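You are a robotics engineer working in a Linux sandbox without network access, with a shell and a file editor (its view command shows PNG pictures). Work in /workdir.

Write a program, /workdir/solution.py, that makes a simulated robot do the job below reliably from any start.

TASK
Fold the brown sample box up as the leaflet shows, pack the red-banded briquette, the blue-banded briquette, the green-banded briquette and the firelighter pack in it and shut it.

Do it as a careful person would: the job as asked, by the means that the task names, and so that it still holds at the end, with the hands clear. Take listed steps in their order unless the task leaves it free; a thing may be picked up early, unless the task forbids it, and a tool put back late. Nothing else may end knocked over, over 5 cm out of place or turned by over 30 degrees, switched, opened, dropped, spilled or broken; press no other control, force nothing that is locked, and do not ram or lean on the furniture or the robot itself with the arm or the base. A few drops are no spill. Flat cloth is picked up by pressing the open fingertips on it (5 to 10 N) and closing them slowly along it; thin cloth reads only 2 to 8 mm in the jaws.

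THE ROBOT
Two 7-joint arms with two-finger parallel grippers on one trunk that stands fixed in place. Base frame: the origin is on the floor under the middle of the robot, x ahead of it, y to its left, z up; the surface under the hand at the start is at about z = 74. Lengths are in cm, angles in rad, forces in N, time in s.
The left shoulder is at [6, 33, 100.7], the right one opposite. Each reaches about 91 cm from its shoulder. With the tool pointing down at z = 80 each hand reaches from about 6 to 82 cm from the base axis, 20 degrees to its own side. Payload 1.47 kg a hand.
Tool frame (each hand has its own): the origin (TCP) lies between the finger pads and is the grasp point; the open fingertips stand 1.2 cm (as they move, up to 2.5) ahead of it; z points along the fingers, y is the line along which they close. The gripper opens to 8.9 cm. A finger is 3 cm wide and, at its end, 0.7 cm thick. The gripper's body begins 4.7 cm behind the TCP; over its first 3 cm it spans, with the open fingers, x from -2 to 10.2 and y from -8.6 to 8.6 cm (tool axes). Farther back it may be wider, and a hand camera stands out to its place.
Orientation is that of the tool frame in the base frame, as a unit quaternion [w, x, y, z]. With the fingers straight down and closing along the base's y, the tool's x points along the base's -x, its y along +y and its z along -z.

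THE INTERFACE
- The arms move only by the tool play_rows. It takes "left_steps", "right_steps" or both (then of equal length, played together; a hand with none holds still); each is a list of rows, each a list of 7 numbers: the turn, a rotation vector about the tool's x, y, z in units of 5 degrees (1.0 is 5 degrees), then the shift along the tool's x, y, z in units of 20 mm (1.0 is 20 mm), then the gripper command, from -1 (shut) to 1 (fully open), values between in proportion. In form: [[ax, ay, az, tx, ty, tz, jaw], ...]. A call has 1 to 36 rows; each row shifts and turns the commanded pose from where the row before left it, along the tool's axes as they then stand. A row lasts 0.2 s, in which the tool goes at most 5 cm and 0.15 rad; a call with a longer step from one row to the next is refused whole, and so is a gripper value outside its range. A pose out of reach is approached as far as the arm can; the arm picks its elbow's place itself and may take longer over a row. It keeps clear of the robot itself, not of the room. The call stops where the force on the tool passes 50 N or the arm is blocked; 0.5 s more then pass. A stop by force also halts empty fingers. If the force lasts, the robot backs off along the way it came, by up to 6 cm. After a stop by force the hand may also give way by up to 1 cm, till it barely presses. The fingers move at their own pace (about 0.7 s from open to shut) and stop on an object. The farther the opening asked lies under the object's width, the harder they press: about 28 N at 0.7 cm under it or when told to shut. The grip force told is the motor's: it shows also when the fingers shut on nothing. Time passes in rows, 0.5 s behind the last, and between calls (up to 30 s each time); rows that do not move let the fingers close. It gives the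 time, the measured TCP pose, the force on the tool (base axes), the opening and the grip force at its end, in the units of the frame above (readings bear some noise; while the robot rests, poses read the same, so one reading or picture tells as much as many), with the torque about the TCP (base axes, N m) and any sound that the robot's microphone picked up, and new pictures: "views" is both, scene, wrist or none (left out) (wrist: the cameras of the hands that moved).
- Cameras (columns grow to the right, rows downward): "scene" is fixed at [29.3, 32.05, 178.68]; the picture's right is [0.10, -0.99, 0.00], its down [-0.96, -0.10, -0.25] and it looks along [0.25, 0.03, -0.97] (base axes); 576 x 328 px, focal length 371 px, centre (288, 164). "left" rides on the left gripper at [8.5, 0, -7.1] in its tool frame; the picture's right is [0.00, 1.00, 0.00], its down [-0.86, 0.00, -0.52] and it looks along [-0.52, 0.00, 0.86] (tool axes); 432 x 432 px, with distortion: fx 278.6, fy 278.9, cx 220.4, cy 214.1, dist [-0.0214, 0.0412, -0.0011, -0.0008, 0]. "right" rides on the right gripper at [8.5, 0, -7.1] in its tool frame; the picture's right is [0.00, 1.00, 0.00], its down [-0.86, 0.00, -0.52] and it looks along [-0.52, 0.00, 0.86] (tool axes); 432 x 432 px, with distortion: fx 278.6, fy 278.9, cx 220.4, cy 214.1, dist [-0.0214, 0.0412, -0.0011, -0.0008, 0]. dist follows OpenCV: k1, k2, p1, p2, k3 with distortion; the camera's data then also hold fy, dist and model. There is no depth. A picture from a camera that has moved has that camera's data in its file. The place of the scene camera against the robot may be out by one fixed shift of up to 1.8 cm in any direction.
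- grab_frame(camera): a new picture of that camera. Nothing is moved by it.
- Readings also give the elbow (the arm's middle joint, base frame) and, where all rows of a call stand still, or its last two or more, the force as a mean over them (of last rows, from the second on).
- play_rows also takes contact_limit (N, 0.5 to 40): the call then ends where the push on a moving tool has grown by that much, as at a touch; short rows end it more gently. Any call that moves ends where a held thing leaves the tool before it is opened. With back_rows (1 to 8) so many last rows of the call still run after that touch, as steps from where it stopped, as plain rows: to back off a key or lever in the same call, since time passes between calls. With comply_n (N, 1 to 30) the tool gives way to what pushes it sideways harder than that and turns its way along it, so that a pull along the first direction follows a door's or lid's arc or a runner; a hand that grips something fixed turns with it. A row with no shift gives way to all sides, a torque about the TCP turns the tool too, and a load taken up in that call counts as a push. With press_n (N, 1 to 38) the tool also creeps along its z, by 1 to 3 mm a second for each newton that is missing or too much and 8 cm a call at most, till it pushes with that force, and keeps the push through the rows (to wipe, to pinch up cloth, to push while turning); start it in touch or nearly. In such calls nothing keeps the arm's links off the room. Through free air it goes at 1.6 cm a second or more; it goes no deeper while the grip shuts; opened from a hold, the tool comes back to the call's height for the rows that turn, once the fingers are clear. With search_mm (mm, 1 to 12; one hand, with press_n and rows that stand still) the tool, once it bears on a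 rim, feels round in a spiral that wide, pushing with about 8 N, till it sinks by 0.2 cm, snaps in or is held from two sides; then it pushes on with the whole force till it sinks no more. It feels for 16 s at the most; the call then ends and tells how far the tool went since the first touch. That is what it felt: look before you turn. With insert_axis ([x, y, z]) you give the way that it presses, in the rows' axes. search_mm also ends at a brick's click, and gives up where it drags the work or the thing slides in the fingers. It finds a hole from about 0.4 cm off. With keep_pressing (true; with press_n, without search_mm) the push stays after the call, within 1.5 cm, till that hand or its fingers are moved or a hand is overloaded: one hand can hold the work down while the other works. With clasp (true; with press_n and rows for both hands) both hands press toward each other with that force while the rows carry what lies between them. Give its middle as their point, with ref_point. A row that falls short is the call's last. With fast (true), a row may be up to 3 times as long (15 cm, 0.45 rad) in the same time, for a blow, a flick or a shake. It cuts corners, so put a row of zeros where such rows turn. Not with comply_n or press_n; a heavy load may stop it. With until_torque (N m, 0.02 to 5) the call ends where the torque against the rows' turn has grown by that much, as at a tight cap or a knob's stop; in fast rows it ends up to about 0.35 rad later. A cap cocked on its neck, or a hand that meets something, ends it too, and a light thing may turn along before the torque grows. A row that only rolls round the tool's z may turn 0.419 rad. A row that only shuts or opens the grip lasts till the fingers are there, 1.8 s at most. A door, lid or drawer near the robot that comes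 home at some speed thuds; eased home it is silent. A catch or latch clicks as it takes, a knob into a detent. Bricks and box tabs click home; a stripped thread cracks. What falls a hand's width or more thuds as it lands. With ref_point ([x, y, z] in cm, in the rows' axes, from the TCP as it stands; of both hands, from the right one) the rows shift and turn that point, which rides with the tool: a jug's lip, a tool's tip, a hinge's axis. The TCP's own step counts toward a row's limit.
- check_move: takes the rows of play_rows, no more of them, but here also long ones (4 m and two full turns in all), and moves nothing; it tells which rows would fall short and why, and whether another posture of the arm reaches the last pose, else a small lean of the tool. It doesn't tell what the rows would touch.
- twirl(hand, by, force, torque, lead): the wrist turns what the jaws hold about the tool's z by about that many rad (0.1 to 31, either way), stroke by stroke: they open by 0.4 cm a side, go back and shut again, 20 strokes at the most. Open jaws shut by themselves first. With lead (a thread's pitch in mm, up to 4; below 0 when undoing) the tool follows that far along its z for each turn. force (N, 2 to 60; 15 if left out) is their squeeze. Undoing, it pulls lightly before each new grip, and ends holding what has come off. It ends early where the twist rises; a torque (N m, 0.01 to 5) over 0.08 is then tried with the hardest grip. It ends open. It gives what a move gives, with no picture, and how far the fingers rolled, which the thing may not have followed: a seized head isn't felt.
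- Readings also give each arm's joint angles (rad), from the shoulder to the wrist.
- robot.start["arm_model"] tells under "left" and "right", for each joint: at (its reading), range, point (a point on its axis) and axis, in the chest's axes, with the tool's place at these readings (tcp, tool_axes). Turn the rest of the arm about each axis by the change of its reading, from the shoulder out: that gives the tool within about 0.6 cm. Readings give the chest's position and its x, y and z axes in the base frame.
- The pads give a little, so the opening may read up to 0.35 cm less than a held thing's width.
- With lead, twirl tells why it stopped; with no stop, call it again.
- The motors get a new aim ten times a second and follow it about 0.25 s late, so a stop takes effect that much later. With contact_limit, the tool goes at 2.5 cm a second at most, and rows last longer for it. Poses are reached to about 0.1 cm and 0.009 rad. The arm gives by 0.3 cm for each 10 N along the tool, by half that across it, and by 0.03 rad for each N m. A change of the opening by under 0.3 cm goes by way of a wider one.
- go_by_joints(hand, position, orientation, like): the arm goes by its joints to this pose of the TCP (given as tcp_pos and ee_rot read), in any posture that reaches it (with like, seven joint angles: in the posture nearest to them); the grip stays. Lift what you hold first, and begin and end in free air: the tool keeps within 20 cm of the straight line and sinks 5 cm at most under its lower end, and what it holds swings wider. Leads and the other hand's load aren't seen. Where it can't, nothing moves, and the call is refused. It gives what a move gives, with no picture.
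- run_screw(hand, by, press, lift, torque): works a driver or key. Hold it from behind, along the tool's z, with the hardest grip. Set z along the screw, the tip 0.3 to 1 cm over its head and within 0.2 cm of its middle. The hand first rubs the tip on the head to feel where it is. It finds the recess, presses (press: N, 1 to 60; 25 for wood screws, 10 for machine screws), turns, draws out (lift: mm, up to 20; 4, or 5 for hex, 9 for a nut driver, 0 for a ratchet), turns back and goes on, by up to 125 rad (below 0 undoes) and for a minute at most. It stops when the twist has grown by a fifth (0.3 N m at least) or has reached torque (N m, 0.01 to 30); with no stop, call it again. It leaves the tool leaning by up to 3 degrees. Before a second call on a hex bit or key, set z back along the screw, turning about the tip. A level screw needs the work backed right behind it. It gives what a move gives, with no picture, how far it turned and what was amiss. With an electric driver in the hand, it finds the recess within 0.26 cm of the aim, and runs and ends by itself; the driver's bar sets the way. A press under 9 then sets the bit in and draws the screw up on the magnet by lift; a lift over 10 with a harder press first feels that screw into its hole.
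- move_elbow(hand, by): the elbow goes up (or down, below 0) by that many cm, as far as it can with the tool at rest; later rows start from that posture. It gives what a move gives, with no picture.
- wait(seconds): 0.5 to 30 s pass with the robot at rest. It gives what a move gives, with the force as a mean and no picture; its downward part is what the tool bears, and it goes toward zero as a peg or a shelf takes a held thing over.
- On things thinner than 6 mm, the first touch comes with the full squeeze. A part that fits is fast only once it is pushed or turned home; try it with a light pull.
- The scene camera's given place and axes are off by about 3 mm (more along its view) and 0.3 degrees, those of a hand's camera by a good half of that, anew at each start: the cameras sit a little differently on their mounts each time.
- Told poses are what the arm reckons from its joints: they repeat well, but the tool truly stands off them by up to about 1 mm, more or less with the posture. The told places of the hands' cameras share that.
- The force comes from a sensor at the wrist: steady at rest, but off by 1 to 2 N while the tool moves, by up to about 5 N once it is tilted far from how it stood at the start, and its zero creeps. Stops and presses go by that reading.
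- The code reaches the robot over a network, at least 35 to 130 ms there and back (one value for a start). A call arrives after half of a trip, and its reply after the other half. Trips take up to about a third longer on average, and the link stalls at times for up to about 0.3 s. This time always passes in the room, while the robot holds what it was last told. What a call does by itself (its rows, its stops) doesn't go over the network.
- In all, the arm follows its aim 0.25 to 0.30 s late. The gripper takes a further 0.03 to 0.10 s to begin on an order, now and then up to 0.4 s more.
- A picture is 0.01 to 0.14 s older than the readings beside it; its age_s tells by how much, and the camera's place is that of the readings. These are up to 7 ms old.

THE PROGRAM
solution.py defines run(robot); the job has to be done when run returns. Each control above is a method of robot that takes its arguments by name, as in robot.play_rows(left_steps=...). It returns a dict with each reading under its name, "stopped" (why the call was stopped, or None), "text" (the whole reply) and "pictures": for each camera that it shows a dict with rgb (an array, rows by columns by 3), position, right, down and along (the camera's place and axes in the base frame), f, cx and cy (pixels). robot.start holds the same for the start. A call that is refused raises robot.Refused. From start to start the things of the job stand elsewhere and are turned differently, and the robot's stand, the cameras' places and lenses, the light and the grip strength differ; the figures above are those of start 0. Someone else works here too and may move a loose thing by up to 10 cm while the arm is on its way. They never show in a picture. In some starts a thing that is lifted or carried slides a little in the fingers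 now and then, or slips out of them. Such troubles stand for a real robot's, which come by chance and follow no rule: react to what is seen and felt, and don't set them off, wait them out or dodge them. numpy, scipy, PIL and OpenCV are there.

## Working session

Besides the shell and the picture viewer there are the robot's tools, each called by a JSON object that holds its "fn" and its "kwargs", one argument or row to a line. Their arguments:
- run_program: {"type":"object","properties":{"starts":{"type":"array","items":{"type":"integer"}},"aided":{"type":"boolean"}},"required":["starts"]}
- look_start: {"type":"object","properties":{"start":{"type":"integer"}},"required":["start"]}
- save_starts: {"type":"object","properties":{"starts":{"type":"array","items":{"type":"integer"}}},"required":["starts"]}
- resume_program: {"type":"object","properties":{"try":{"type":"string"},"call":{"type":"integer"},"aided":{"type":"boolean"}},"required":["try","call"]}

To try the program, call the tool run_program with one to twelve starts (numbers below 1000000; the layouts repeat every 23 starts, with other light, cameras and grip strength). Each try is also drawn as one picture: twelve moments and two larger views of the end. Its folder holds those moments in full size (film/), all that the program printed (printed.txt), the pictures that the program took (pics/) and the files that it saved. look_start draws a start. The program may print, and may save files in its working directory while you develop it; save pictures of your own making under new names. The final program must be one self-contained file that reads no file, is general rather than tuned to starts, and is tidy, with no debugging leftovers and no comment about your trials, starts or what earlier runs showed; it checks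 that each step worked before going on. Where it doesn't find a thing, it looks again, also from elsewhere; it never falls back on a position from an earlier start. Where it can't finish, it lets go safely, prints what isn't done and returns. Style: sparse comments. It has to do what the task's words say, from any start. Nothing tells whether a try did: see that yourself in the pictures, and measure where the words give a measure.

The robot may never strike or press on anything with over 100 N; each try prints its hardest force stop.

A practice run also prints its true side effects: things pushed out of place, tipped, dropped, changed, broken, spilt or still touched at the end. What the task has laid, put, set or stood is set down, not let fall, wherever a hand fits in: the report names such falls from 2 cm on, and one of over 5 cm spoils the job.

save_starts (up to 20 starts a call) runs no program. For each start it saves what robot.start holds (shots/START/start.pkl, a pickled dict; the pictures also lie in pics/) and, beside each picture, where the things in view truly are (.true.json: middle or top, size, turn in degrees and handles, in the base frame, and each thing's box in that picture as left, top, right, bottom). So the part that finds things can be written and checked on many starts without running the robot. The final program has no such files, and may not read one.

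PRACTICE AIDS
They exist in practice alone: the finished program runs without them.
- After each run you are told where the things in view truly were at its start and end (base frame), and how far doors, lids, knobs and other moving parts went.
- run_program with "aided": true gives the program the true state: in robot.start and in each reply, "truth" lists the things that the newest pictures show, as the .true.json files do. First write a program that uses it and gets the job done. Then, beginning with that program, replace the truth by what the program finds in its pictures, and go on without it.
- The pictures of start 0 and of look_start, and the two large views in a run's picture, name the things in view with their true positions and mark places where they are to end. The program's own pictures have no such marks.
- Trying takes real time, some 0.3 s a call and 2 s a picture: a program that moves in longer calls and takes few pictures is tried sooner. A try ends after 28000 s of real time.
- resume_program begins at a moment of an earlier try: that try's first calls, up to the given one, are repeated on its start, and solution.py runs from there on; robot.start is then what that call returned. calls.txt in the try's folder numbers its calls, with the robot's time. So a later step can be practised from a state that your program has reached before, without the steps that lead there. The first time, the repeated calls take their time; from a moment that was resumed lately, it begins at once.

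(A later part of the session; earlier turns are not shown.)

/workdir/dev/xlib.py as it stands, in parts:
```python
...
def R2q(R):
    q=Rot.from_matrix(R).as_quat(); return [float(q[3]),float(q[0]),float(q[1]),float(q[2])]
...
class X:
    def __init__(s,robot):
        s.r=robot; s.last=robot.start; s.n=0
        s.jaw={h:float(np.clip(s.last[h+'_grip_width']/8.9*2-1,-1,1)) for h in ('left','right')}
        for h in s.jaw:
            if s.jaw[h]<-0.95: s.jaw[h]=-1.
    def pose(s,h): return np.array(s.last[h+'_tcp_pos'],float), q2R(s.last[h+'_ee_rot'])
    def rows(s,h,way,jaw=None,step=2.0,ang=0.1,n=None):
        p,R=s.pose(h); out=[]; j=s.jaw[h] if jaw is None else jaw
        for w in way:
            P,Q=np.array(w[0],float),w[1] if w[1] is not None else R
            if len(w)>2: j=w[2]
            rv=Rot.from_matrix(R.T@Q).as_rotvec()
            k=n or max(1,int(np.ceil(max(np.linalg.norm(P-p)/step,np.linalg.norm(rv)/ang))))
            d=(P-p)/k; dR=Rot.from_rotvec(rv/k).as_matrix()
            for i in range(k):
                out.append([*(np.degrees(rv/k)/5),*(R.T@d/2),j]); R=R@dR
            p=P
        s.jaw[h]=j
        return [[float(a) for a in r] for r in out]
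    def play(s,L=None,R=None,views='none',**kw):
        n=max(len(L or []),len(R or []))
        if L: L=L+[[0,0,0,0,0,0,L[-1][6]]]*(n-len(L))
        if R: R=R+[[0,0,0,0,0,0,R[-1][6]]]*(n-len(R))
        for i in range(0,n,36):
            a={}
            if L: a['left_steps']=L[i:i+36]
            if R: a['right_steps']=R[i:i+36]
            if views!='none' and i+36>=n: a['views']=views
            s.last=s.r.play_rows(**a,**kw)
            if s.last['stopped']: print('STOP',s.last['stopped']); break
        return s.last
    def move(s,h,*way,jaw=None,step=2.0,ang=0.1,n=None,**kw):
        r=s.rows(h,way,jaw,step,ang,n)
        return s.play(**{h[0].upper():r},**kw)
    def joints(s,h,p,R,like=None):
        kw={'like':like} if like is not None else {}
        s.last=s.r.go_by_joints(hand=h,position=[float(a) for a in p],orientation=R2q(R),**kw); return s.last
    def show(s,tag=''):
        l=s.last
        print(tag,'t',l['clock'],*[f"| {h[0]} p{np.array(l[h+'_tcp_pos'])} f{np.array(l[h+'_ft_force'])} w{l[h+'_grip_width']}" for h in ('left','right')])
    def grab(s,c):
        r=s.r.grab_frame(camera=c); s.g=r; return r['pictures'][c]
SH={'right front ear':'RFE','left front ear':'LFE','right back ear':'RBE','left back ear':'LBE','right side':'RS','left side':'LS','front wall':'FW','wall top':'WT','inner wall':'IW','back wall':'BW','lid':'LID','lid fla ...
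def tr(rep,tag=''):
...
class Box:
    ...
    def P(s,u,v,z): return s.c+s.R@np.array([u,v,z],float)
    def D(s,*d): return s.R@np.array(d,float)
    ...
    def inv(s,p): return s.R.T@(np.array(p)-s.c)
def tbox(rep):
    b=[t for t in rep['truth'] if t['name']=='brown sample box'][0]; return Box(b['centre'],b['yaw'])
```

View /workdir/tmp/a.png

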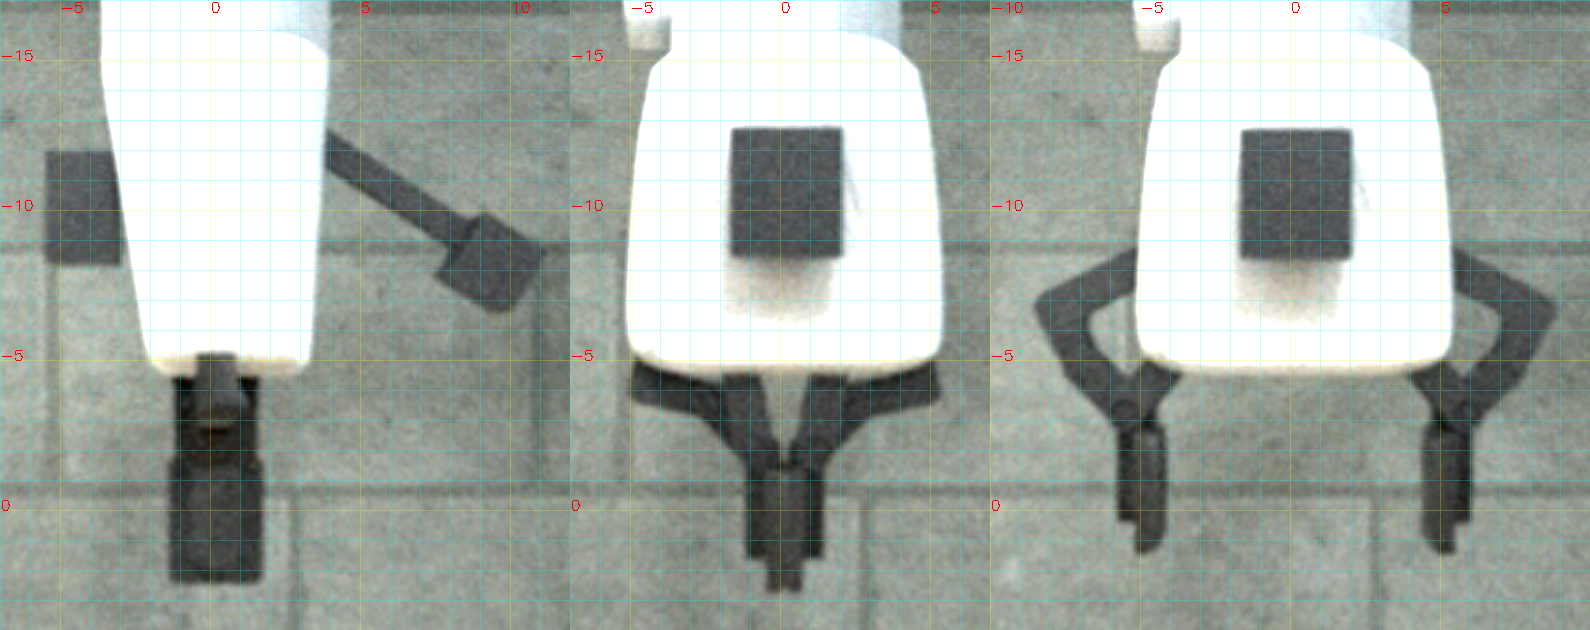

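```bash
cd /workdir; cat > dev/e3.py <<'E'
def run(robot):
    x=X(robot); B=tbox(robot.start)
    F=B.F([0,0,-1],[0,-1,0])
    x.move('left',(B.P(-6,0,16),F),jaw=-1,step=4)
    x.move('left',(B.P(-6,0,3.5),F),step=3)
    x.move('left',(B.P(-6,0,2),F),step=0.2,contact_limit=3); x.show('touch base'); print(B.inv(x.pose('left')[0]))
    x.play(L=[[0,0,0,0,0,0,-1]]*5,press_n=12,keep_pressing=True); x.show('press'); print(B.inv(x.pose('left')[0]))
    x.move('right',(B.P(17,0,12),F),jaw=-1,step=4)
    x.move('right',(B.P(17,0,3.2),F),step=3)
    x.move('right',(B.P(17,0,2),F),step=0.2,contact_limit=2); x.show('touch table'); p=B.inv(x.pose('right')[0]); print(p)
    z0=p[2]
    for dz in (0.03,0.03,0.03):
        x.play(R=[[0,0,0,0,0,-dz/2,-1]]+[[0,0,0,0,0,0,-1]]*2); x.show('up'); print(B.inv(x.pose('right')[0]))
        if x.last['right_ft_force'][2]<0.6: break
    z0=B.inv(x.pose('right')[0])[2]
    x.move('right',(B.P(14.5,0,z0),F),step=0.15,contact_limit=3); x.show('touch edge'); p=B.inv(x.pose('right')[0]); print(p); tr(x.last)
    L=4.92; u0=p[0]
    def C(t):
        a=np.radians(t); d=0.8*np.clip((t-20)/40,0,1)
        if t<=90: return B.P(u0-L+L*np.cos(a)+0.15*np.sin(a),0,z0+L*np.sin(a)-d+0.15*(1-np.cos(a)))
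        return B.P(u0-L+(L-.8)*np.cos(a)+0.15*np.sin(a),0,z0+(L-.8)*np.sin(a)+0.15*(1-np.cos(a)))
    def go(t0,t1):
        x.move('right',*[(C(t),F) for t in np.linspace(t0,t1,int(abs(t1-t0)/4)+2)[1:]])
        x.play(R=[[0,0,0,0,0,0,-1]]*3)
        print(t1,B.inv(x.pose('right')[0]),x.last['right_ft_force'],x.last['left_ft_force'],end=''); tr(x.last)
    t=0
    for t1 in (5,10,20,40,60,90):
        go(t,t1); t=t1
    x.grab('scene')
    for tm in (90,110,130,150,170):
        if tm>90: go(90,tm); go(tm,90)
        x.move('right',(C(90)+B.D(6,0,0),F)); tr(x.last,f'released from {tm}')
        x.last=robot.wait(seconds=5); tr(x.last,'5 s')
        x.move('right',(C(90)+B.D(6,0,-2),F),(C(90)+B.D(0,0,-1),F),(C(90),F),step=1); tr(x.last)
E
cat dev/xlib.py dev/e3.py > solution.py
```

```text
(no output)
```

{"fn": "run_program", "kwargs": {
  "starts": [0],
  "aided": true
}}

```text
start 0: the program ran to its end; ended at 122 s after 53 calls; force stops 0; side effects: sample box is still touched; picture: runs/005_start0/film.png
truly, at the start (base frame, cm): brown sample box middle [54.4, 17.7, 74.1], turned -95.0 degrees; red-banded briquette middle [46.5, 36.4, 75.7], turned -24.0 degrees; brown sample box inside top [54.5, 17.6, 74.3], turned -95.0 degrees; blue-banded briquette middle [53.5, 46.6, 75.7], turned -35.0 degrees; green-banded briquette middle [66.3, 36.1, 75.7], turned -9.0 degrees; firelighter pack middle [70.2, 46.2, 75.3], turned -40.0 degrees; brown sample box right front ear middle [43.3, 6.0, 74.1], turned to -0.0 degrees (shut 90.0, open 0.0); brown sample box right side middle [53.2, 5.1, 74.1], turned to 0.0 degrees (shut 90.0, open 0.0); brown sample box front wall middle [44.5, 18.5, 74.1], turned to -0.0 degrees (shut 90.0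, open 0.0); brown sample box wall top middle [41.7, 18.8, 74.1], turned to -0.0 degrees (shut 90.0, open 0.0); brown sample box inner wall middle [39.0, 19.0, 74.1], turned to -0.0 degrees (shut 90.0, open 0.0); brown sample box right back ear middle [63.0, 4.2, 74.1], turned to 0.0 degrees (shut 90.0, open 0.0); brown sample box back wall middle [64.2, 16.8, 74.1], turned to -0.0 degrees (shut 90.0, open 0.0); brown sample box left front ear middle [45.5, 31.1, 74.1], turned to -0.0 degrees (shut 90.0, open 0.0); brown sample box right lid wing middle [72.8, 4.4, 74.1], turned to 0.0 degrees (shut 90.0, open 0.0); brown sample box left side middle [55.5, 30.2, 74.1], turned to 0.0 degrees (shut 90.0, open 0.0)
truly, at the end (base frame, cm): brown sample box middle [54.5, 17.6, 74.1], turned -95.0 degrees; red-banded briquette middle [46.5, 36.4, 75.7], turned -24.0 degrees; brown sample box inside top [54.7, 17.6, 74.3], turned -95.0 degrees; blue-banded briquette middle [53.5, 46.6, 75.7], turned -35.0 degrees; green-banded briquette middle [66.3, 36.1, 75.7], turned -9.0 degrees; firelighter pack middle [70.2, 46.2, 75.3], turned -40.0 degrees; brown sample box right side middle [53.4, 5.1, 74.2], turned to 0.0 degrees (shut 90.0, open 0.0); brown sample box left side middle [55.7, 30.2, 74.2], turned to 0.0 degrees (shut 90.0, open 0.0); brown sample box front wall middle [44.7, 18.5, 74.2], turned to 0.0 degrees (shut 90.0, open 0.0); brown sample box back wall middle [64.4, 16.8, 74.1], turned to 0.0 degrees (shut 90.0, open 0.0); brown sample box right back ear middle [63.2, 4.2, 74.2], turned to 0.0 degrees (shut 90.0, open 0.0); brown sample box right front ear middle [43.4, 6.0, 74.2], turned to 0.0 degrees (shut 90.0, open 0.0); brown sample box left back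 ear middle [65.5, 29.3, 74.2], turned to 0.0 degrees (shut 90.0, open 0.0); brown sample box left front ear middle [45.7, 31.1, 74.2], turned to 0.0 degrees (shut 90.0, open 0.0); brown sample box wall top middle [41.9, 18.8, 74.2], turned to -0.0 degrees (shut 90.0, open 0.0); brown sample box inner wall middle [39.2, 19.0, 74.2], turned to -0.0 degrees (shut 90.0, open 0.0)
truly, parts that move: brown sample box right front ear turns from 90 (shut) to 0 (open) degrees: -0 at the start, -0 to -0 on the way, 0 at the end; brown sample box right side turns from 90 (shut) to 0 (open) degrees: 0 at the start, 0 to 0 on the way, 0 at the end; brown sample box front wall turns from 90 (shut) to 0 (open) degrees: -0 at the start, -0 to -0 on the way, 0 at the end; brown sample box wall top turns from 90 (shut) to 0 (open) degrees: -0 at the start, -0 to -0 on the way, -0 at the end; brown sample box inner wall turns from 90 (shut) to 0 (open) degrees: -0 at the start, -0 to -0 on the way, -0 at the end; brown sample box right back ear turns from 90 (shut) to 0 (open) degrees: 0 at the start, 0 to 0.1 on the way, 0 at the end; brown sample box back wall turns from 90 (shut) to 0 (open) degrees: -0 at the start, -0 to -0 on the way, 0 at the end; brown sample box left front ear turns from 90 (shut) to 0 (open) degrees: -0 at the start, -0 to -0 on the way, 0 at the end
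W=0
     box[54.5, 17.7, 74.1] y-95.0 t0 RFE=0 LFE=0 RBE=0 LBE=0 RS=0 LS=0 FW=0 WT=-0 IW=-0 BW=0
110 [9.39 0.05 6.52] [-0.2, 0.1, -0.3] [-2.7, 0.3, 11.9]     box[54.5, 17.7, 74.1] y-95.0 t0 RFE=0 LFE=0 RBE=0 LBE=0 RS=0 LS=0 FW=0 WT=-0 IW=-0 BW=0
90 [10.77 -0.    6.74] [-0.2, 0.1, -0.3] [-2.6, 0.2, 11.6]     box[54.5, 17.7, 74.1] y-95.0 t0 RFE=0 LFE=0 RBE=0 LBE=0 RS=0 LS=0 FW=0 WT=-0 IW=-0 BW=0
    released from 110 box[54.5, 17.7, 74.1] y-95.0 t0 RFE=0 LFE=0 RBE=0 LBE=0 RS=0 LS=0 FW=0 WT=-0 IW=-0 BW=0
    5 s box[54.5, 17.7, 74.1] y-95.0 t0 RFE=0 LFE=0 RBE=0 LBE=0 RS=0 LS=0 FW=0 WT=-0 IW=-0 BW=0
     box[54.5, 17.7, 74.1] y-95.0 t0 RFE=0 LFE=0 RBE=0 LBE=0 RS=0 LS=0 FW=0 WT=-0 IW=-0 BW=0
130 [ 8.13 -0.05  5.82] [-0.2, 0.0, -0.1] [-2.1, 0.0, 11.8]     box[54.5, 17.7, 74.1] y-95.0 t0 RFE=0 LFE=0 RBE=0 LBE=0 RS=0 LS=0 FW=0 WT=-0 IW=-0 BW=0
90 [10.73  0.03  6.77] [0.1, 0.1, -0.3] [-2.1, -0.1, 11.3]     box[54.5, 17.7, 74.1] y-95.0 t0 RFE=0 LFE=0 RBE=0 LBE=0 RS=0 LS=0 FW=0 WT=-0 IW=-0 BW=0
    released from 130 box[54.5, 17.7, 74.1] y-95.0 t0 RFE=0 LFE=0 RBE=0 LBE=0 RS=0 LS=0 FW=0 WT=-0 IW=-0 BW=0
    5 s box[54.5, 17.7, 74.1] y-95.0 t0 RFE=0 LFE=0 RBE=0 LBE=0 RS=0 LS=0 FW=0 WT=-0 IW=-0 BW=0
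     box[54.5, 17.7, 74.1] y-95.0 t0 RFE=0 LFE=0 RBE=0 LBE=0 RS=0 LS=0 FW=0 WT=-0 IW=-0 BW=0
150 [7.17 0.04 4.87] [0.0, 0.0, -0.3] [-1.8, -0.2, 11.7]     box[54.5, 17.7, 74.1] y-95.0 t0 RFE=0 LFE=0 RBE=0 LBE=0 RS=0 LS=0 FW=0 WT=-0 IW=-0 BW=0
90 [10.74 -0.04  6.71] [0.0, -0.1, -0.3] [-1.6, -0.1, 11.7]     box[54.5, 17.7, 74.1] y-95.0 t0 RFE=0 LFE=0 RBE=0 LBE=0 RS=0 LS=0 FW=0 WT=-0 IW=-0 BW=0
    released from 150 box[54.5, 17.7, 74.1] y-95.0 t0 RFE=0 LFE=0 RBE=0 LBE=0 RS=0 LS=0 FW=0 WT=-0 IW=-0 BW=0
    5 s box[54.5, 17.7, 74.1] y-95.0 t0 RFE=0 LFE=0 RBE=0 LBE=0 RS=0 LS=0 FW=0 WT=-0 IW=-0 BW=0
     box[54.5, 17.7, 74.1] y-95.0 t0 RFE=0 LFE=0 RBE=0 LBE=0 RS=0 LS=0 FW=0 WT=-0 IW=-0 BW=0
170 [ 6.59 -0.03  3.45] [0.1, -0.1, -0.3] [-1.5, 0.2, 11.7]     box[54.5, 17.7, 74.1] y-95.0 t0 RFE=0 LFE=0 RBE=0 LBE=0 RS=0 LS=0 FW=0 WT=-0 IW=-0 BW=0
90 [10.7  -0.03  6.72] [0.2, 0.1, -0.3] [-1.3, -0.1, 11.4]     box[54.5, 17.7, 74.1] y-95.0 t0 RFE=0 LFE=0 RBE=0 LBE=0 RS=0 LS=0 FW=0 WT=-0 IW=-0 BW=0
    released from 170 box[54.5, 17.7, 74.1] y-95.0 t0 RFE=0 LFE=0 RBE=0 LBE=0 RS=0 LS=0 FW=0 WT=-0 IW=-0 BW=0
    5 s box[54.5, 17.6, 74.1] y-95.0 t0 RFE=0 LFE=0 RBE=0 LBE=0 RS=0 LS=0 FW=0 WT=-0 IW=-0 BW=0
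     box[54.5, 17.6, 74.1] y-95.0 t0 RFE=0 LFE=0 RBE=0 LBE=0 RS=0 LS=0 FW=0 WT=-0 IW=-0 BW=0
```

```bash
cd /workdir; cat runs/005_start0/printed.txt | cut -c1-200
```

```text
STOP stopped in row 5 (left hand): the force on the tool changed by as much as was asked; the commanded pose now lies on the row's line, as far along as the tool got
touch base t 7.8 | l p[54.89 23.67 76.84] f[ 0.  -0.6  0.4] w0.0 | r p[45.98  5.05 97.77] f[-0.3 -0.2 -0.2] w8.89
[-5.99 -0.03  2.84]
press t 9.4 | l p[54.95 23.68 76.83] f[-4.9  0.  11.5] w0.0 | r p[45.95  5.04 97.78] f[ 0.  -0.1 -0.1] w8.89
[-6.01  0.03  2.83]
STOP stopped in row 6 (right hand): the force on the tool changed by as much as was asked; the commanded pose now lies on the row's line, as far along as the tool got
touch table t 13.9 | l p[54.99 23.68 76.82] f[-3.8  0.1 12.7] w0.0 | r p[52.83  0.76 76.45] f[-0.1 -0.1  0.2] w0.0
[17.01 -0.09  2.45]
up t 15.1 | l p[54.99 23.68 76.82] f[-3.8 -0.1 12.4] w0.0 | r p[52.83  0.76 76.46] f[ 0.1 -0.1 -0.1] w0.0
[17.01 -0.09  2.46]
STOP stopped in row 12 (right hand): the force on the tool changed by as much as was asked; the commanded pose now lies on the row's line, as far along as the tool got
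touch edge t 18.1 | l p[55.   23.67 76.82] f[-3.6  0.  12.2] w0.0 | r p[53.13  2.22 76.69] f[-0.6 -0.5  2.3] w0.0
[15.53  0.08  2.69]
     box[54.5, 17.7, 74.1] y-95.0 t0 RFE=0 LFE=0 RBE=0 LBE=0 RS=-0 LS=0 FW=0 WT=-0 IW=-0 BW=0
5 [15.53 -0.02  2.69] [1.3, 0.1, 1.9] [-3.8, 0.2, 12.5]     box[54.5, 17.7, 74.1] y-95.0 t0 RFE=0 LFE=0 RBE=0 LBE=0 RS=-0 LS=0 FW=0 WT=-0 IW=-0 BW=0
10 [15.56 -0.01  3.22] [0.0, -0.2, -0.2] [-3.6, 0.2, 12.2]     box[54.5, 17.7, 74.1] y-95.0 t0 RFE=0 LFE=0 RBE=0 LBE=0 RS=0 LS=0 FW=0 WT=-0 IW=-0 BW=0
20 [15.26  0.01  4.2 ] [-0.1, -0.1, -0.2] [-3.2, 0.1, 12.4]     box[54.5, 17.7, 74.1] y-95.0 t0 RFE=0 LFE=0 RBE=0 LBE=0 RS=0 LS=0 FW=0 WT=-0 IW=-0 BW=0
40 [14.49 -0.05  5.2 ] [-0.1, 0.0, -0.2] [-3.2, -0.1, 12.1]     box[54.5, 17.7, 74.1] y-95.0 t0 RFE=0 LFE=0 RBE=0 LBE=0 RS=0 LS=0 FW=0 WT=-0 IW=-0 BW=0
60 [13.18  0.09  6.06] [0.1, 0.0, 0.0] [-2.8, 0.1, 12.1]     box[54.5, 17.7, 74.1] y-95.0 t0 RFE=0 LFE=0 RBE=0 LBE=0 RS=0 LS=0 FW=0 WT=-0 IW=-0 BW=0
90 [10.73 -0.07  6.67] [-0.2, 0.0, -0.3] [-2.9, 0.0, 12.1]     box[54.5, 17.7, 74.1] y-95.0 t0 RFE=0 LFE=0 RBE=0 LBE=0 RS=0 LS=0 FW=0 WT=-0 IW=-0 BW=0
    released from 90 box[54.5, 17.7, 74.1] y-95.0 t0 RFE=0 LFE=0 RBE=0 LBE=0 RS=0 LS=0 FW=0 WT=-0 IW=-0 BW=0
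    5 s box[54.5, 17.7, 74.1] y-95.0 t0 RFE=0 LFE=0 RBE=0 LBE=0 RS=0 LS=0 FW=0 WT=-0 IW=-0 BW=0
     box[54.5, 17.7, 74.1] y-95.0 t0 RFE=0 LFE=0 RBE=0 LBE=0 RS=0 LS=0 FW=0 WT=-0 IW=-0 BW=0
110 [9.39 0.05 6.52] [-0.2, 0.1, -0.3] [-2.7, 0.3, 11.9]     box[54.5, 17.7, 74.1] y-95.0 t0 RFE=0 LFE=0 RBE=0 LBE=0 RS=0 LS=0 FW=0 WT=-0 IW=-0 BW=0
90 [10.77 -0.    6.74] [-0.2, 0.1, -0.3] [-2.6, 0.2, 11.6]     box[54.5, 17.7, 74.1] y-95.0 t0 RFE=0 LFE=0 RBE=0 LBE=0 RS=0 LS=0 FW=0 WT=-0 IW=-0 BW=0
    released from 110 box[54.5, 17.7, 74.1] y-95.0 t0 RFE=0 LFE=0 RBE=0 LBE=0 RS=0 LS=0 FW=0 WT=-0 IW=-0 BW=0
    5 s box[54.5, 17.7, 74.1] y-95.0 t0 RFE=0 LFE=0 RBE=0 LBE=0 RS=0 LS=0 FW=0 WT=-0 IW=-0 BW=0
     box[54.5, 17.7, 74.1] y-95.0 t0 RFE=0 LFE=0 RBE=0 LBE=0 RS=0 LS=0 FW=0 WT=-0 IW=-0 BW=0
130 [ 8.13 -0.05  5.82] [-0.2, 0.0, -0.1] [-2.1, 0.0, 11.8]     box[54.5, 17.7, 74.1] y-95.0 t0 RFE=0 LFE=0 RBE=0 LBE=0 RS=0 LS=0 FW=0 WT=-0 IW=-0 BW=0
90 [10.73  0.03  6.77] [0.1, 0.1, -0.3] [-2.1, -0.1, 11.3]     box[54.5, 17.7, 74.1] y-95.0 t0 RFE=0 LFE=0 RBE=0 LBE=0 RS=0 LS=0 FW=0 WT=-0 IW=-0 BW=0
    released from 130 box[54.5, 17.7, 74.1] y-95.0 t0 RFE=0 LFE=0 RBE=0 LBE=0 RS=0 LS=0 FW=0 WT=-0 IW=-0 BW=0
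    5 s box[54.5, 17.7, 74.1] y-95.0 t0 RFE=0 LFE=0 RBE=0 LBE=0 RS=0 LS=0 FW=0 WT=-0 IW=-0 BW=0
     box[54.5, 17.7, 74.1] y-95.0 t0 RFE=0 LFE=0 RBE=0 LBE=0 RS=0 LS=0 FW=0 WT=-0 IW=-0 BW=0
150 [7.17 0.04 4.87] [0.0, 0.0, -0.3] [-1.8, -0.2, 11.7]     box[54.5, 17.7, 74.1] y-95.0 t0 RFE=0 LFE=0 RBE=0 LBE=0 RS=0 LS=0 FW=0 WT=-0 IW=-0 BW=0
90 [10.74 -0.04  6.71] [0.0, -0.1, -0.3] [-1.6, -0.1, 11.7]     box[54.5, 17.7, 74.1] y-95.0 t0 RFE=0 LFE=0 RBE=0 LBE=0 RS=0 LS=0 FW=0 WT=-0 IW=-0 BW=0
    released from 150 box[54.5, 17.7, 74.1] y-95.0 t0 RFE=0 LFE=0 RBE=0 LBE=0 RS=0 LS=0 FW=0 WT=-0 IW=-0 BW=0
    5 s box[54.5, 17.7, 74.1] y-95.0 t0 RFE=0 LFE=0 RBE=0 LBE=0 RS=0 LS=0 FW=0 WT=-0 IW=-0 BW=0
     box[54.5, 17.7, 74.1] y-95.0 t0 RFE=0 LFE=0 RBE=0 LBE=0 RS=0 LS=0 FW=0 WT=-0 IW=-0 BW=0
170 [ 6.59 -0.03  3.45] [0.1, -0.1, -0.3] [-1.5, 0.2, 11.7]     box[54.5, 17.7, 74.1] y-95.0 t0 RFE=0 LFE=0 RBE=0 LBE=0 RS=0 LS=0 FW=0 WT=-0 IW=-0 BW=0
90 [10.7  -0.03  6.72] [0.2, 0.1, -0.3] [-1.3, -0.1, 11.4]     box[54.5, 17.7, 74.1] y-95.0 t0 RFE=0 LFE=0 RBE=0 LBE=0 RS=0 LS=0 FW=0 WT=-0 IW=-0 BW=0
    released from 170 box[54.5, 17.7, 74.1] y-95.0 t0 RFE=0 LFE=0 RBE=0 LBE=0 RS=0 LS=0 FW=0 WT=-0 IW=-0 BW=0
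    5 s box[54.5, 17.6, 74.1] y-95.0 t0 RFE=0 LFE=0 RBE=0 LBE=0 RS=0 LS=0 FW=0 WT=-0 IW=-0 BW=0
     box[54.5, 17.6, 74.1] y-95.0 t0 RFE=0 LFE=0 RBE=0 LBE=0 RS=0 LS=0 FW=0 WT=-0 IW=-0 BW=0
```

```bash
cd /workdir; cat >> dev/xlib.py <<'E'
import builtins
_log=open('log.txt','w')
def print(*a,**k): builtins.print(*a,**k,file=_log,flush=True)
def trs(rep,*keys):
    T={t['name']:t for t in rep.get('truth',[])}; I={v:k for k,v in SH.items()}
    return ' '.join(f"{k}={T['brown sample box '+I[k]]['now']:.1f}" for k in keys if 'brown sample box '+I[k] in T)
E
cat > dev/e4.py <<'E'
def run(robot):
    x=X(robot); B=tbox(robot.start)
    F=B.F([0,0,-1],[0,-1,0])
    x.move('left',(B.P(-6,0,16),F),jaw=-1,step=4)
    x.move('left',(B.P(-6,0,3.2),F),step=3)
    x.move('left',(B.P(-6,0,2),F),step=0.2,contact_limit=3)
    x.play(L=[[0,0,0,0,0,0,-1]]*5,press_n=15,keep_pressing=True); x.show('press'); print(B.inv(x.pose('left')[0]))
    def trial(name,F,jaw,tip):
        tip=np.array(tip,float); off=F@tip
        def st(tag):
            p,R=x.pose('right'); print(tag,B.inv(p+R@tip),B.R.T@np.array(x.last['right_ft_force']),trs(x.last,'RS'))
        def rel(d,**k):
            d=F.T@B.D(*d)/2; x.play(R=[[0,0,0,*map(float,d),jaw]],**k)
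        print(name)
        x.move('right',(B.P(16,0,8)-off,F),jaw=jaw,step=4,ang=0.14)
        x.move('right',(B.P(15.7,0,0.6)-off,F),step=3)
        x.move('right',(B.P(15.7,0,-.5)-off,F),step=0.15,contact_limit=2); st('table')
        rel((0,0,-0.05)); st('pre')
        for i in range(12):
            rel((-0.1,0,0)); st('in')
            if (B.R.T@np.array(x.last['right_ft_force']))[0]>6: break
        for i in range(8):
            rel((-0.03,0,0.15)); st('up')
        rel((2,0,2))
    s=np.sin; c=np.cos; r=np.radians
    trial('narrow',B.F([0,0,-1],[1,0,0]),-1,[-1.5,0,2.45])
    for a in (5,):
        F=B.F([-s(r(a)),0,-c(r(a))],[0,-1,0]); sg=np.sign(F[:,1]@B.D(1,0,0))
        trial(f'pad {a}',F,1,[0,sg*4.45,1.2])
    trial('outer',B.F([0,0,-1],[0,-1,0]),-1,[0,sg*-0.6,2.45])
E
cat dev/xlib.py dev/e4.py > solution.py
```

```text
(no output)
```

{"fn": "run_program", "kwargs": {
  "starts": [0],
  "aided": true
}}

```text
start 0: the program ran to its end; ended at 96 s after 77 calls; force stops 0; side effects: sample box is still touched; picture: runs/006_start0/film.png
truly, at the start (base frame, cm): brown sample box middle [54.4, 17.7, 74.1], turned -95.0 degrees; red-banded briquette middle [46.5, 36.4, 75.7], turned -24.0 degrees; brown sample box inside top [54.5, 17.6, 74.3], turned -95.0 degrees; blue-banded briquette middle [53.5, 46.6, 75.7], turned -35.0 degrees; green-banded briquette middle [66.3, 36.1, 75.7], turned -9.0 degrees; firelighter pack middle [70.2, 46.2, 75.3], turned -40.0 degrees; brown sample box right front ear middle [43.3, 6.0, 74.1], turned to -0.0 degrees (shut 90.0, open 0.0); brown sample box right side middle [53.2, 5.1, 74.1], turned to 0.0 degrees (shut 90.0, open 0.0); brown sample box front wall middle [44.5, 18.5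, 74.1], turned to -0.0 degrees (shut 90.0, open 0.0); brown sample box wall top middle [41.7, 18.8, 74.1], turned to -0.0 degrees (shut 90.0, open 0.0); brown sample box inner wall middle [39.0, 19.0, 74.1], turned to -0.0 degrees (shut 90.0, open 0.0); brown sample box right back ear middle [63.0, 4.2, 74.1], turned to 0.0 degrees (shut 90.0, open 0.0); brown sample box back wall middle [64.2, 16.8, 74.1], turned to -0.0 degrees (shut 90.0, open 0.0); brown sample box left front ear middle [45.5, 31.1, 74.1], turned to -0.0 degrees (shut 90.0, open 0.0); brown sample box right lid wing middle [72.8, 4.4, 74.1], turned to 0.0 degrees (shut 90.0, open 0.0); brown sample box left side middle [55.5, 30.2, 74.1], turned to 0.0 degrees (shut 90.0, open 0.0)
truly, at the end (base frame, cm): brown sample box middle [54.6, 17.8, 74.1], turned -95.0 degrees; red-banded briquette middle [46.5, 36.4, 75.7], turned -24.0 degrees; brown sample box inside top [54.8, 17.8, 74.3], turned -95.0 degrees; blue-banded briquette middle [53.5, 46.6, 75.7], turned -35.0 degrees; green-banded briquette middle [66.3, 36.1, 75.7], turned -9.0 degrees; firelighter pack middle [70.2, 46.2, 75.3], turned -40.0 degrees; brown sample box left side middle [55.7, 30.4, 74.2], turned to 0.1 degrees (shut 90.0, open 0.0); brown sample box right side middle [53.5, 5.2, 74.1], turned to 0.0 degrees (shut 90.0, open 0.0); brown sample box back wall middle [64.5, 16.9, 74.1], turned to 0.0 degrees (shut 90.0, open 0.0); brown sample box front wall middle [44.8, 18.7, 74.2], turned to 0.0 degrees (shut 90.0, open 0.0); brown sample box left back ear middle [65.5, 29.5, 74.2], turned to 0.0 degrees (shut 90.0, open 0.0); brown sample box right front ear middle [43.6, 6.1, 74.2], turned to -0.0 degrees (shut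 90.0, open 0.0); brown sample box left front ear middle [45.7, 31.2, 74.2], turned to 0.0 degrees (shut 90.0, open 0.0); brown sample box right back ear middle [63.3, 4.4, 74.1], turned to 0.0 degrees (shut 90.0, open 0.0); brown sample box wall top middle [42.0, 18.9, 74.2], turned to -0.0 degrees (shut 90.0, open 0.0); brown sample box inner wall middle [39.3, 19.1, 74.2], turned to -0.0 degrees (shut 90.0, open 0.0)
truly, parts that move: brown sample box right front ear turns from 90 (shut) to 0 (open) degrees: -0 at the start, -0 to -0 on the way, -0 at the end; brown sample box right side turns from 90 (shut) to 0 (open) degrees: 0 at the start, 0 to 9.9 on the way, 0 at the end; brown sample box front wall turns from 90 (shut) to 0 (open) degrees: -0 at the start, -0 to -0 on the way, 0 at the end; brown sample box wall top turns from 90 (shut) to 0 (open) degrees: -0 at the start, -0 to -0 on the way, -0 at the end; brown sample box inner wall turns from 90 (shut) to 0 (open) degrees: -0 at the start, -0 to -0 on the way, -0 at the end; brown sample box right back ear turns from 90 (shut) to 0 (open) degrees: 0 at the start, 0 to 0 on the way, 0 at the end; brown sample box back wall turns from 90 (shut) to 0 (open) degrees: -0 at the start, -0 to -0 on the way, 0 at the end; brown sample box left front ear turns from 90 (shut) to 0 (open) degrees: -0 at the start, -0 to -0 on the way, 0 at the end
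```

```bash
cd /workdir; cat $(ls -d runs/* | tail -1)/log.txt | cut -c1-150
```

```text
STOP stopped in row 5 (left hand): the force on the tool changed by as much as was asked; the commanded pose now lies on the row's line, as far along 
press t 9.3 | l p[55.03 23.61 76.81] f[-4.3  0.1 13. ] w0.0 | r p[45.95  5.04 97.78] f[ 0.   0.  -0.1] w8.89
[-5.94  0.11  2.81]
narrow
table [19.46  1.87  2.3 ] [-0.01  0.1  -0.3 ] RS=0.0
pre [19.54  1.9   2.24] [-0.09 -0.11 -0.1 ] RS=0.0
in [19.28  1.84  2.22] [ 0.18  0.22 -0.1 ] RS=0.0
in [19.38  1.9   2.24] [-0.1  -0.01 -0.3 ] RS=0.0
in [19.27  1.97  2.15] [-0.11  0.09 -0.2 ] RS=0.0
in [19.19  1.9   2.2 ] [ 0.11 -0.09 -0.1 ] RS=0.0
in [18.89  1.93  2.21] [-0.12  0.19 -0.1 ] RS=0.0
in [18.79  1.9   2.25] [ 0.19  0.12 -0.1 ] RS=0.0
in [18.65  1.96  2.24] [ 0.11 -0.09 -0.1 ] RS=0.0
in [18.59  1.94  2.28] [ 0.31 -0.07 -0.1 ] RS=0.0
in [18.49  2.01  2.24] [ 0.13 -0.29 -0.2 ] RS=0.0
in [18.35  2.07  2.26] [-0.18 -0.22 -0.1 ] RS=0.0
in [18.28  2.    2.22] [-0.11  0.09 -0.1 ] RS=0.0
in [18.3   2.14  2.24] [ 0.21 -0.08 -0.1 ] RS=0.0
up [18.21  2.09  2.33] [-0.01  0.1  -0.1 ] RS=0.0
up [18.12  2.07  2.54] [-0.18 -0.22  0.1 ] RS=0.0
up [18.3   2.25  2.65] [-0.1  -0.01 -0.1 ] RS=0.0
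up [18.25  2.27  2.81] [ 0.   0.  -0.3] RS=0.0
up [18.29  2.26  2.9 ] [ 0.11 -0.09 -0.3 ] RS=0.0
up [18.19  2.3   3.05] [ 0.1   0.01 -0.2 ] RS=0.0
up [18.22  2.28  3.19] [-0.02  0.2  -0.2 ] RS=0.0
up [18.28  2.39  3.25] [-0.09 -0.11 -0.2 ] RS=0.0
pad 5
STOP stopped in row 6 (right hand): the force on the tool changed by as much as was asked; the commanded pose now lies on the row's line, as far along
table [15.75  0.01  0.1 ] [-0.07 -0.31  0.2 ] RS=0.0
pre [15.72  0.06  0.1 ] [-0.29 -0.13  1.3 ] RS=0.0
in [15.67  0.05  0.08] [1.16 0.5  1.7 ] RS=0.0
in [15.58  0.07  0.09] [1.56 0.54 2.2 ] RS=0.0
in [15.45  0.04  0.08] [ 1.65 -0.56  2.6 ] RS=0.0
in [15.38  0.02  0.11] [1.5  0.03 2.3 ] RS=0.0
in [15.31  0.04  0.09] [ 1.53 -0.27  2.4 ] RS=0.0
in [15.09  0.05  0.08] [0.43 0.84 1.9 ] RS=0.0
in [15.07  0.01  0.08] [1.42 1.03 2.6 ] RS=0.0
in [15.04  0.03  0.08] [ 2.16 -0.61  2.9 ] RS=0.0
in [15.03  0.05  0.1 ] [ 4.72 -1.19  3.4 ] RS=0.0
in [15.02  0.06  0.11] [ 7.11 -2.09  4.2 ] RS=-0.0
up [15.    0.1   0.11] [ 6.06 -1.58  1.1 ] RS=0.0
up [15.    0.1   0.12] [ 5.02  0.04 -0.2 ] RS=0.2
up [14.98  0.08  0.24] [ 6.61  0.18 -0.7 ] RS=1.9
up [14.94  0.07  0.43] [ 6.33 -0.05 -1.2 ] RS=3.9
up [14.93  0.07  0.48] [ 6.53 -0.03 -1.2 ] RS=4.5
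up [14.93  0.11  0.63] [ 6.43 -0.04 -1.7 ] RS=6.4
up [14.89  0.09  0.77] [ 6.23 -0.06 -1.8 ] RS=8.1
up [14.85  0.11  0.92] [ 6.64 -0.22 -2.  ] RS=9.9
outer
STOP stopped in row 6 (right hand): the force on the tool changed by as much as was asked; the commanded pose now lies on the row's line, as far along
table [15.75 -0.03 -0.  ] [ 0.09  0.11 -0.3 ] RS=0.0
pre [15.73  0.05  0.01] [ 0.46 -0.66  1.1 ] RS=0.0
in [15.67  0.04  0.04] [1.29 0.21 2.3 ] RS=0.0
in [15.6  0.  -0. ] [1.57 0.44 2.1 ] RS=0.0
in [15.45 -0.01  0.02] [ 1.43 -0.28  2.4 ] RS=0.0
in [15.37 -0.02  0.03] [1.48 0.33 2.4 ] RS=0.0
in [15.26  0.02  0.03] [ 1.25 -0.49  2.4 ] RS=0.0
in [15.2  -0.02  0.02] [1.58 0.34 2.3 ] RS=0.0
in [15.06 -0.    0.02] [1.27 0.41 2.4 ] RS=0.0
in [15.01  0.01  0.02] [ 3.11 -1.13  2.9 ] RS=0.0
in [14.99  0.02 -0.  ] [ 5.48 -1.83  3.7 ] RS=0.0
in [14.99  0.02 -0.  ] [ 5.49 -1.93  3.6 ] RS=0.0
in [14.97  0.04 -0.  ] [ 7.63 -2.34  4.5 ] RS=-0.0
up [14.96  0.04 -0.01] [ 6.79 -1.92  1.5 ] RS=0.0
up [14.92  0.11  0.02] [ 5.31  0.16 -0.5 ] RS=0.1
up [14.92  0.13  0.18] [ 6.52  0.07 -0.6 ] RS=2.0
up [14.91  0.13  0.23] [ 6.81  0.19 -1.  ] RS=2.6
up [14.88  0.1   0.42] [ 6.59  0.38 -1.3 ] RS=4.7
up [14.89  0.12  0.52] [ 6.5   0.27 -1.5 ] RS=6.1
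up [14.85  0.1   0.67] [ 5.87  0.61 -1.9 ] RS=8.0
up [14.82  0.07  0.81] [ 6.17  0.64 -2.2 ] RS=9.4
```

```bash
cd /workdir; python3 - <<'E'
s=open('dev/xlib.py').read()
s=s.replace("""            if s.jaw[h]<-0.95: s.jaw[h]=-1.
""","""            if s.jaw[h]<-0.95: s.jaw[h]=-1.
        s.cmd={h:s.pose(h) for h in s.jaw}
    def sync(s,h): s.cmd[h]=s.pose(h)
    def force(s,h): return np.array(s.last[h+'_ft_force'],float)
""")
s=s.replace("p,R=s.pose(h); out=[]","p,R=s.cmd[h]; out=[]")
s=s.replace("""            if s.last['stopped']: print('STOP',s.last['stopped']); break
""","""            for h in ('left','right'):
                if h+'_steps' not in a: continue
                p,Q=s.cmd[h]
                for r in a[h+'_steps']:
                    p=p+Q@np.array(r[3:6])*2; Q=Q@Rot.from_rotvec(np.radians(np.array(r[:3])*5)).as_matrix()
                s.cmd[h]=(p,Q); s.jaw[h]=a[h+'_steps'][-1][6]
                if s.last['stopped'] or 'press_n' in kw: s.sync(h)
                elif np.linalg.norm(p-s.pose(h)[0])>0.8: print('OFF',h,p,s.pose(h)[0],s.last['text'][:200].split('clock')[0]); s.sync(h)
            if s.last['stopped']:
                if 'as much as was asked' not in s.last['stopped']: print('STOP',s.last['stopped'])
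                break
""")
s=s.replace("orientation=R2q(R),**kw); return s.last","orientation=R2q(R),**kw); s.cmd[h]=(np.array(p,float),R); return s.last")
open('dev/xlib.py','w').write(s)
E
cat > dev/e5.py <<'E'
def run(robot):
    x=X(robot); B=tbox(robot.start)
    F=B.F([0,0,-1],[0,-1,0])
    x.move('left',(B.P(-6,0,16),F),jaw=-1,step=4)
    x.move('left',(B.P(-6,0,3.2),F),step=3)
    x.move('left',(B.P(-6,0,2),F),step=0.2,contact_limit=3)
    x.play(L=[[0,0,0,0,0,0,-1]]*5,press_n=15,keep_pressing=True); x.show('press'); print(B.inv(x.pose('left')[0]))
    x.move('right',(B.P(16.3,0,12),F),jaw=-1,step=4)
    x.move('right',(B.P(16.3,0,3.2),F),step=3)
    x.move('right',(B.P(16.3,0,2),F),step=0.2,contact_limit=2); z0=B.inv(x.pose('right')[0])[2]
    x.move('right',(B.P(16.3,0,z0-0.03),F),(B.P(15.4,0,z0-0.03),F),step=0.2)
    print(B.inv(x.pose('right')[0]),B.R.T@x.force('right'))
    L=4.92; u0=15.4
    def C(t):
        a=np.radians(t); d=0.8*np.clip((t-30)/40,0,1); e=0.15*np.clip(t/30,0,1)
        if t<=90: return B.P(u0+e-L+L*np.cos(a)+0.15*np.sin(a),0,z0+L*np.sin(a)-d+0.15*(1-np.cos(a)))
        return B.P(u0+e-L+(L-.8)*np.cos(a)+0.15*np.sin(a),0,z0+(L-.8)*np.sin(a)+0.15*(1-np.cos(a)))
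    def go(t0,t1):
        x.move('right',*[(C(t),F) for t in np.linspace(t0,t1,int(abs(t1-t0)/5)+2)[1:]]+[(C(t1),F)]*3)
        print(t1,B.inv(x.pose('right')[0]),B.R.T@x.force('right'),trs(x.last,'RS','RFE','RBE'))
    t=0
    for t1 in (5,10,20,30,40,60,80,90):
        go(t,t1); t=t1
    for tm in (90,110,130,150,170):
        if tm>90: go(90,tm); go(tm,90)
        x.move('right',(C(90)+B.D(5,0,0),F)); print(f'released from {tm}',trs(x.last,'RS','RFE','RBE'))
        x.last=robot.wait(seconds=4); print('4 s',trs(x.last,'RS','RFE','RBE'))
        x.move('right',(C(90)+B.D(5,0,-3),F),(C(90)+B.D(2,0,-1),F),(C(90),F),step=1); print(trs(x.last,'RS'))
    x.move('right',(C(90)+B.D(5,0,10),F)); x.grab('scene')
    x.last=robot.wait(seconds=25); print('25 s',trs(x.last,'RS','RFE','RBE'))
E
cat dev/xlib.py dev/e5.py > solution.py
```

```text
(no output)
```

{"fn": "run_program", "kwargs": {
  "starts": [0],
  "aided": true
}}

```text
start 0: the program ran to its end; ended at 129 s after 42 calls; force stops 0; side effects: sample box is still touched; picture: runs/007_start0/film.png
truly, at the start (base frame, cm): brown sample box middle [54.4, 17.7, 74.1], turned -95.0 degrees; red-banded briquette middle [46.5, 36.4, 75.7], turned -24.0 degrees; brown sample box inside top [54.5, 17.6, 74.3], turned -95.0 degrees; blue-banded briquette middle [53.5, 46.6, 75.7], turned -35.0 degrees; green-banded briquette middle [66.3, 36.1, 75.7], turned -9.0 degrees; firelighter pack middle [70.2, 46.2, 75.3], turned -40.0 degrees; brown sample box right front ear middle [43.3, 6.0, 74.1], turned to -0.0 degrees (shut 90.0, open 0.0); brown sample box right side middle [53.2, 5.1, 74.1], turned to 0.0 degrees (shut 90.0, open 0.0); brown sample box front wall middle [44.5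, 18.5, 74.1], turned to -0.0 degrees (shut 90.0, open 0.0); brown sample box wall top middle [41.7, 18.8, 74.1], turned to -0.0 degrees (shut 90.0, open 0.0); brown sample box inner wall middle [39.0, 19.0, 74.1], turned to -0.0 degrees (shut 90.0, open 0.0); brown sample box right back ear middle [63.0, 4.2, 74.1], turned to 0.0 degrees (shut 90.0, open 0.0); brown sample box back wall middle [64.2, 16.8, 74.1], turned to -0.0 degrees (shut 90.0, open 0.0); brown sample box left front ear middle [45.5, 31.1, 74.1], turned to -0.0 degrees (shut 90.0, open 0.0); brown sample box right lid wing middle [72.8, 4.4, 74.1], turned to 0.0 degrees (shut 90.0, open 0.0); brown sample box left side middle [55.5, 30.2, 74.1], turned to 0.0 degrees (shut 90.0, open 0.0)
truly, at the end (base frame, cm): brown sample box middle [54.6, 17.7, 74.1], turned -95.0 degrees; red-banded briquette middle [46.5, 36.4, 75.7], turned -24.0 degrees; brown sample box inside top [54.7, 17.6, 74.3], turned -95.0 degrees; blue-banded briquette middle [53.5, 46.6, 75.7], turned -35.0 degrees; green-banded briquette middle [66.3, 36.1, 75.7], turned -9.0 degrees; firelighter pack middle [70.2, 46.2, 75.3], turned -40.0 degrees; brown sample box left side middle [55.7, 30.2, 74.2], turned to 0.1 degrees (shut 90.0, open 0.0); brown sample box front wall middle [44.7, 18.5, 74.2], turned to 0.0 degrees (shut 90.0, open 0.0); brown sample box back wall middle [64.4, 16.8, 74.1], turned to 0.0 degrees (shut 90.0, open 0.0); brown sample box left back ear middle [65.5, 29.3, 74.2], turned to 0.0 degrees (shut 90.0, open 0.0); brown sample box left front ear middle [45.7, 31.1, 74.2], turned to 0.0 degrees (shut 90.0, open 0.0); brown sample box wall top middle [42.0, 18.8, 74.2], turned to -0.0 degrees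 (shut 90.0, open 0.0); brown sample box right side middle [53.4, 5.1, 74.2], turned to 0.7 degrees (shut 90.0, open 0.0); brown sample box inner wall middle [39.2, 19.0, 74.2], turned to -0.0 degrees (shut 90.0, open 0.0); brown sample box right back ear middle [63.2, 4.2, 74.2], turned to 0.0 degrees (shut 90.0, open 0.0); brown sample box right front ear middle [43.5, 6.0, 74.2], turned to -0.0 degrees (shut 90.0, open 0.0)
truly, parts that move: brown sample box right front ear turns from 90 (shut) to 0 (open) degrees: -0 at the start, -0 to -0 on the way, -0 at the end; brown sample box right side turns from 90 (shut) to 0 (open) degrees: 0 at the start, 0 to 2.4 on the way, 0.7 at the end; brown sample box front wall turns from 90 (shut) to 0 (open) degrees: -0 at the start, -0 to -0 on the way, 0 at the end; brown sample box wall top turns from 90 (shut) to 0 (open) degrees: -0 at the start, -0 to -0 on the way, -0 at the end; brown sample box inner wall turns from 90 (shut) to 0 (open) degrees: -0 at the start, -0 to -0 on the way, -0 at the end; brown sample box right back ear turns from 90 (shut) to 0 (open) degrees: 0 at the start, 0 to 0 on the way, 0 at the end; brown sample box back wall turns from 90 (shut) to 0 (open) degrees: -0 at the start, -0 to -0 on the way, 0 at the end; brown sample box left front ear turns from 90 (shut) to 0 (open) degrees: -0 at the start, -0 to -0 on the way, 0 at the end
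```

```bash
cd /workdir; cat $(ls -d runs/* | tail -1)/log.txt | cut -c1-150
```

```text
press t 9.2 | l p[55.04 23.64 76.82] f[-4.2  0.1 12.8] w0.0 | r p[45.94  5.04 97.78] f[ 0.  -0.1 -0.1] w8.89
[-5.97  0.12  2.82]
[15.66  0.1   2.44] [ 4.24 -0.23  3.3 ]
5 [15.65  0.06  2.65] [ 3.21 -0.02 -1.  ] RS=2.4 RFE=-0.0 RBE=0.0
10 [15.41  0.01  3.26] [ 0.11 -0.09 -0.1 ] RS=0.7 RFE=-0.0 RBE=0.0
20 [15.26  0.01  4.1 ] [-0.1  -0.01 -0.4 ] RS=0.7 RFE=-0.0 RBE=0.0
30 [14.93  0.03  4.9 ] [ 0.2   0.02 -0.2 ] RS=0.7 RFE=-0.0 RBE=0.0
40 [14.51  0.06  5.4 ] [ 0.11 -0.09 -0.2 ] RS=0.7 RFE=-0.0 RBE=0.0
60 [13.19  0.08  6.14] [ 0.01 -0.1  -0.1 ] RS=0.7 RFE=-0.0 RBE=0.0
80 [11.64 -0.01  6.55] [ 0.   0.  -0.2] RS=0.7 RFE=-0.0 RBE=0.0
90 [10.76  0.08  6.7 ] [-0.1  -0.01 -0.1 ] RS=0.7 RFE=-0.0 RBE=0.0
released from 90 RS=0.7 RFE=-0.0 RBE=0.0
4 s RS=0.7 RFE=-0.0 RBE=0.0
RS=0.7
110 [9.37 0.05 6.48] [ 0.11 -0.09 -0.4 ] RS=0.7 RFE=-0.0 RBE=0.0
90 [10.72  0.03  6.68] [ 0.12 -0.19  0.  ] RS=0.7 RFE=-0.0 RBE=0.0
released from 110 RS=0.7 RFE=-0.0 RBE=0.0
4 s RS=0.7 RFE=-0.0 RBE=0.0
RS=0.7
130 [8.08 0.06 5.77] [ 0.02 -0.2  -0.1 ] RS=0.7 RFE=-0.0 RBE=0.0
90 [10.73  0.04  6.6 ] [-0.18 -0.22 -0.2 ] RS=0.7 RFE=-0.0 RBE=0.0
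released from 130 RS=0.7 RFE=-0.0 RBE=0.0
4 s RS=0.7 RFE=-0.0 RBE=0.0
RS=0.7
150 [7.15 0.06 4.73] [-0.18 -0.22 -0.3 ] RS=0.7 RFE=-0.0 RBE=0.0
90 [10.78 -0.    6.63] [ 0.21 -0.08 -0.4 ] RS=0.7 RFE=-0.0 RBE=0.0
released from 150 RS=0.7 RFE=-0.0 RBE=0.0
4 s RS=0.7 RFE=-0.0 RBE=0.0
RS=0.7
170 [6.57 0.04 3.32] [ 0.1   0.01 -0.2 ] RS=0.7 RFE=-0.0 RBE=0.0
90 [10.74 -0.02  6.63] [-0.19 -0.12 -0.4 ] RS=0.7 RFE=-0.0 RBE=0.0
released from 170 RS=0.7 RFE=-0.0 RBE=0.0
4 s RS=0.7 RFE=-0.0 RBE=0.0
RS=0.7
25 s RS=0.7 RFE=-0.0 RBE=0.0
```

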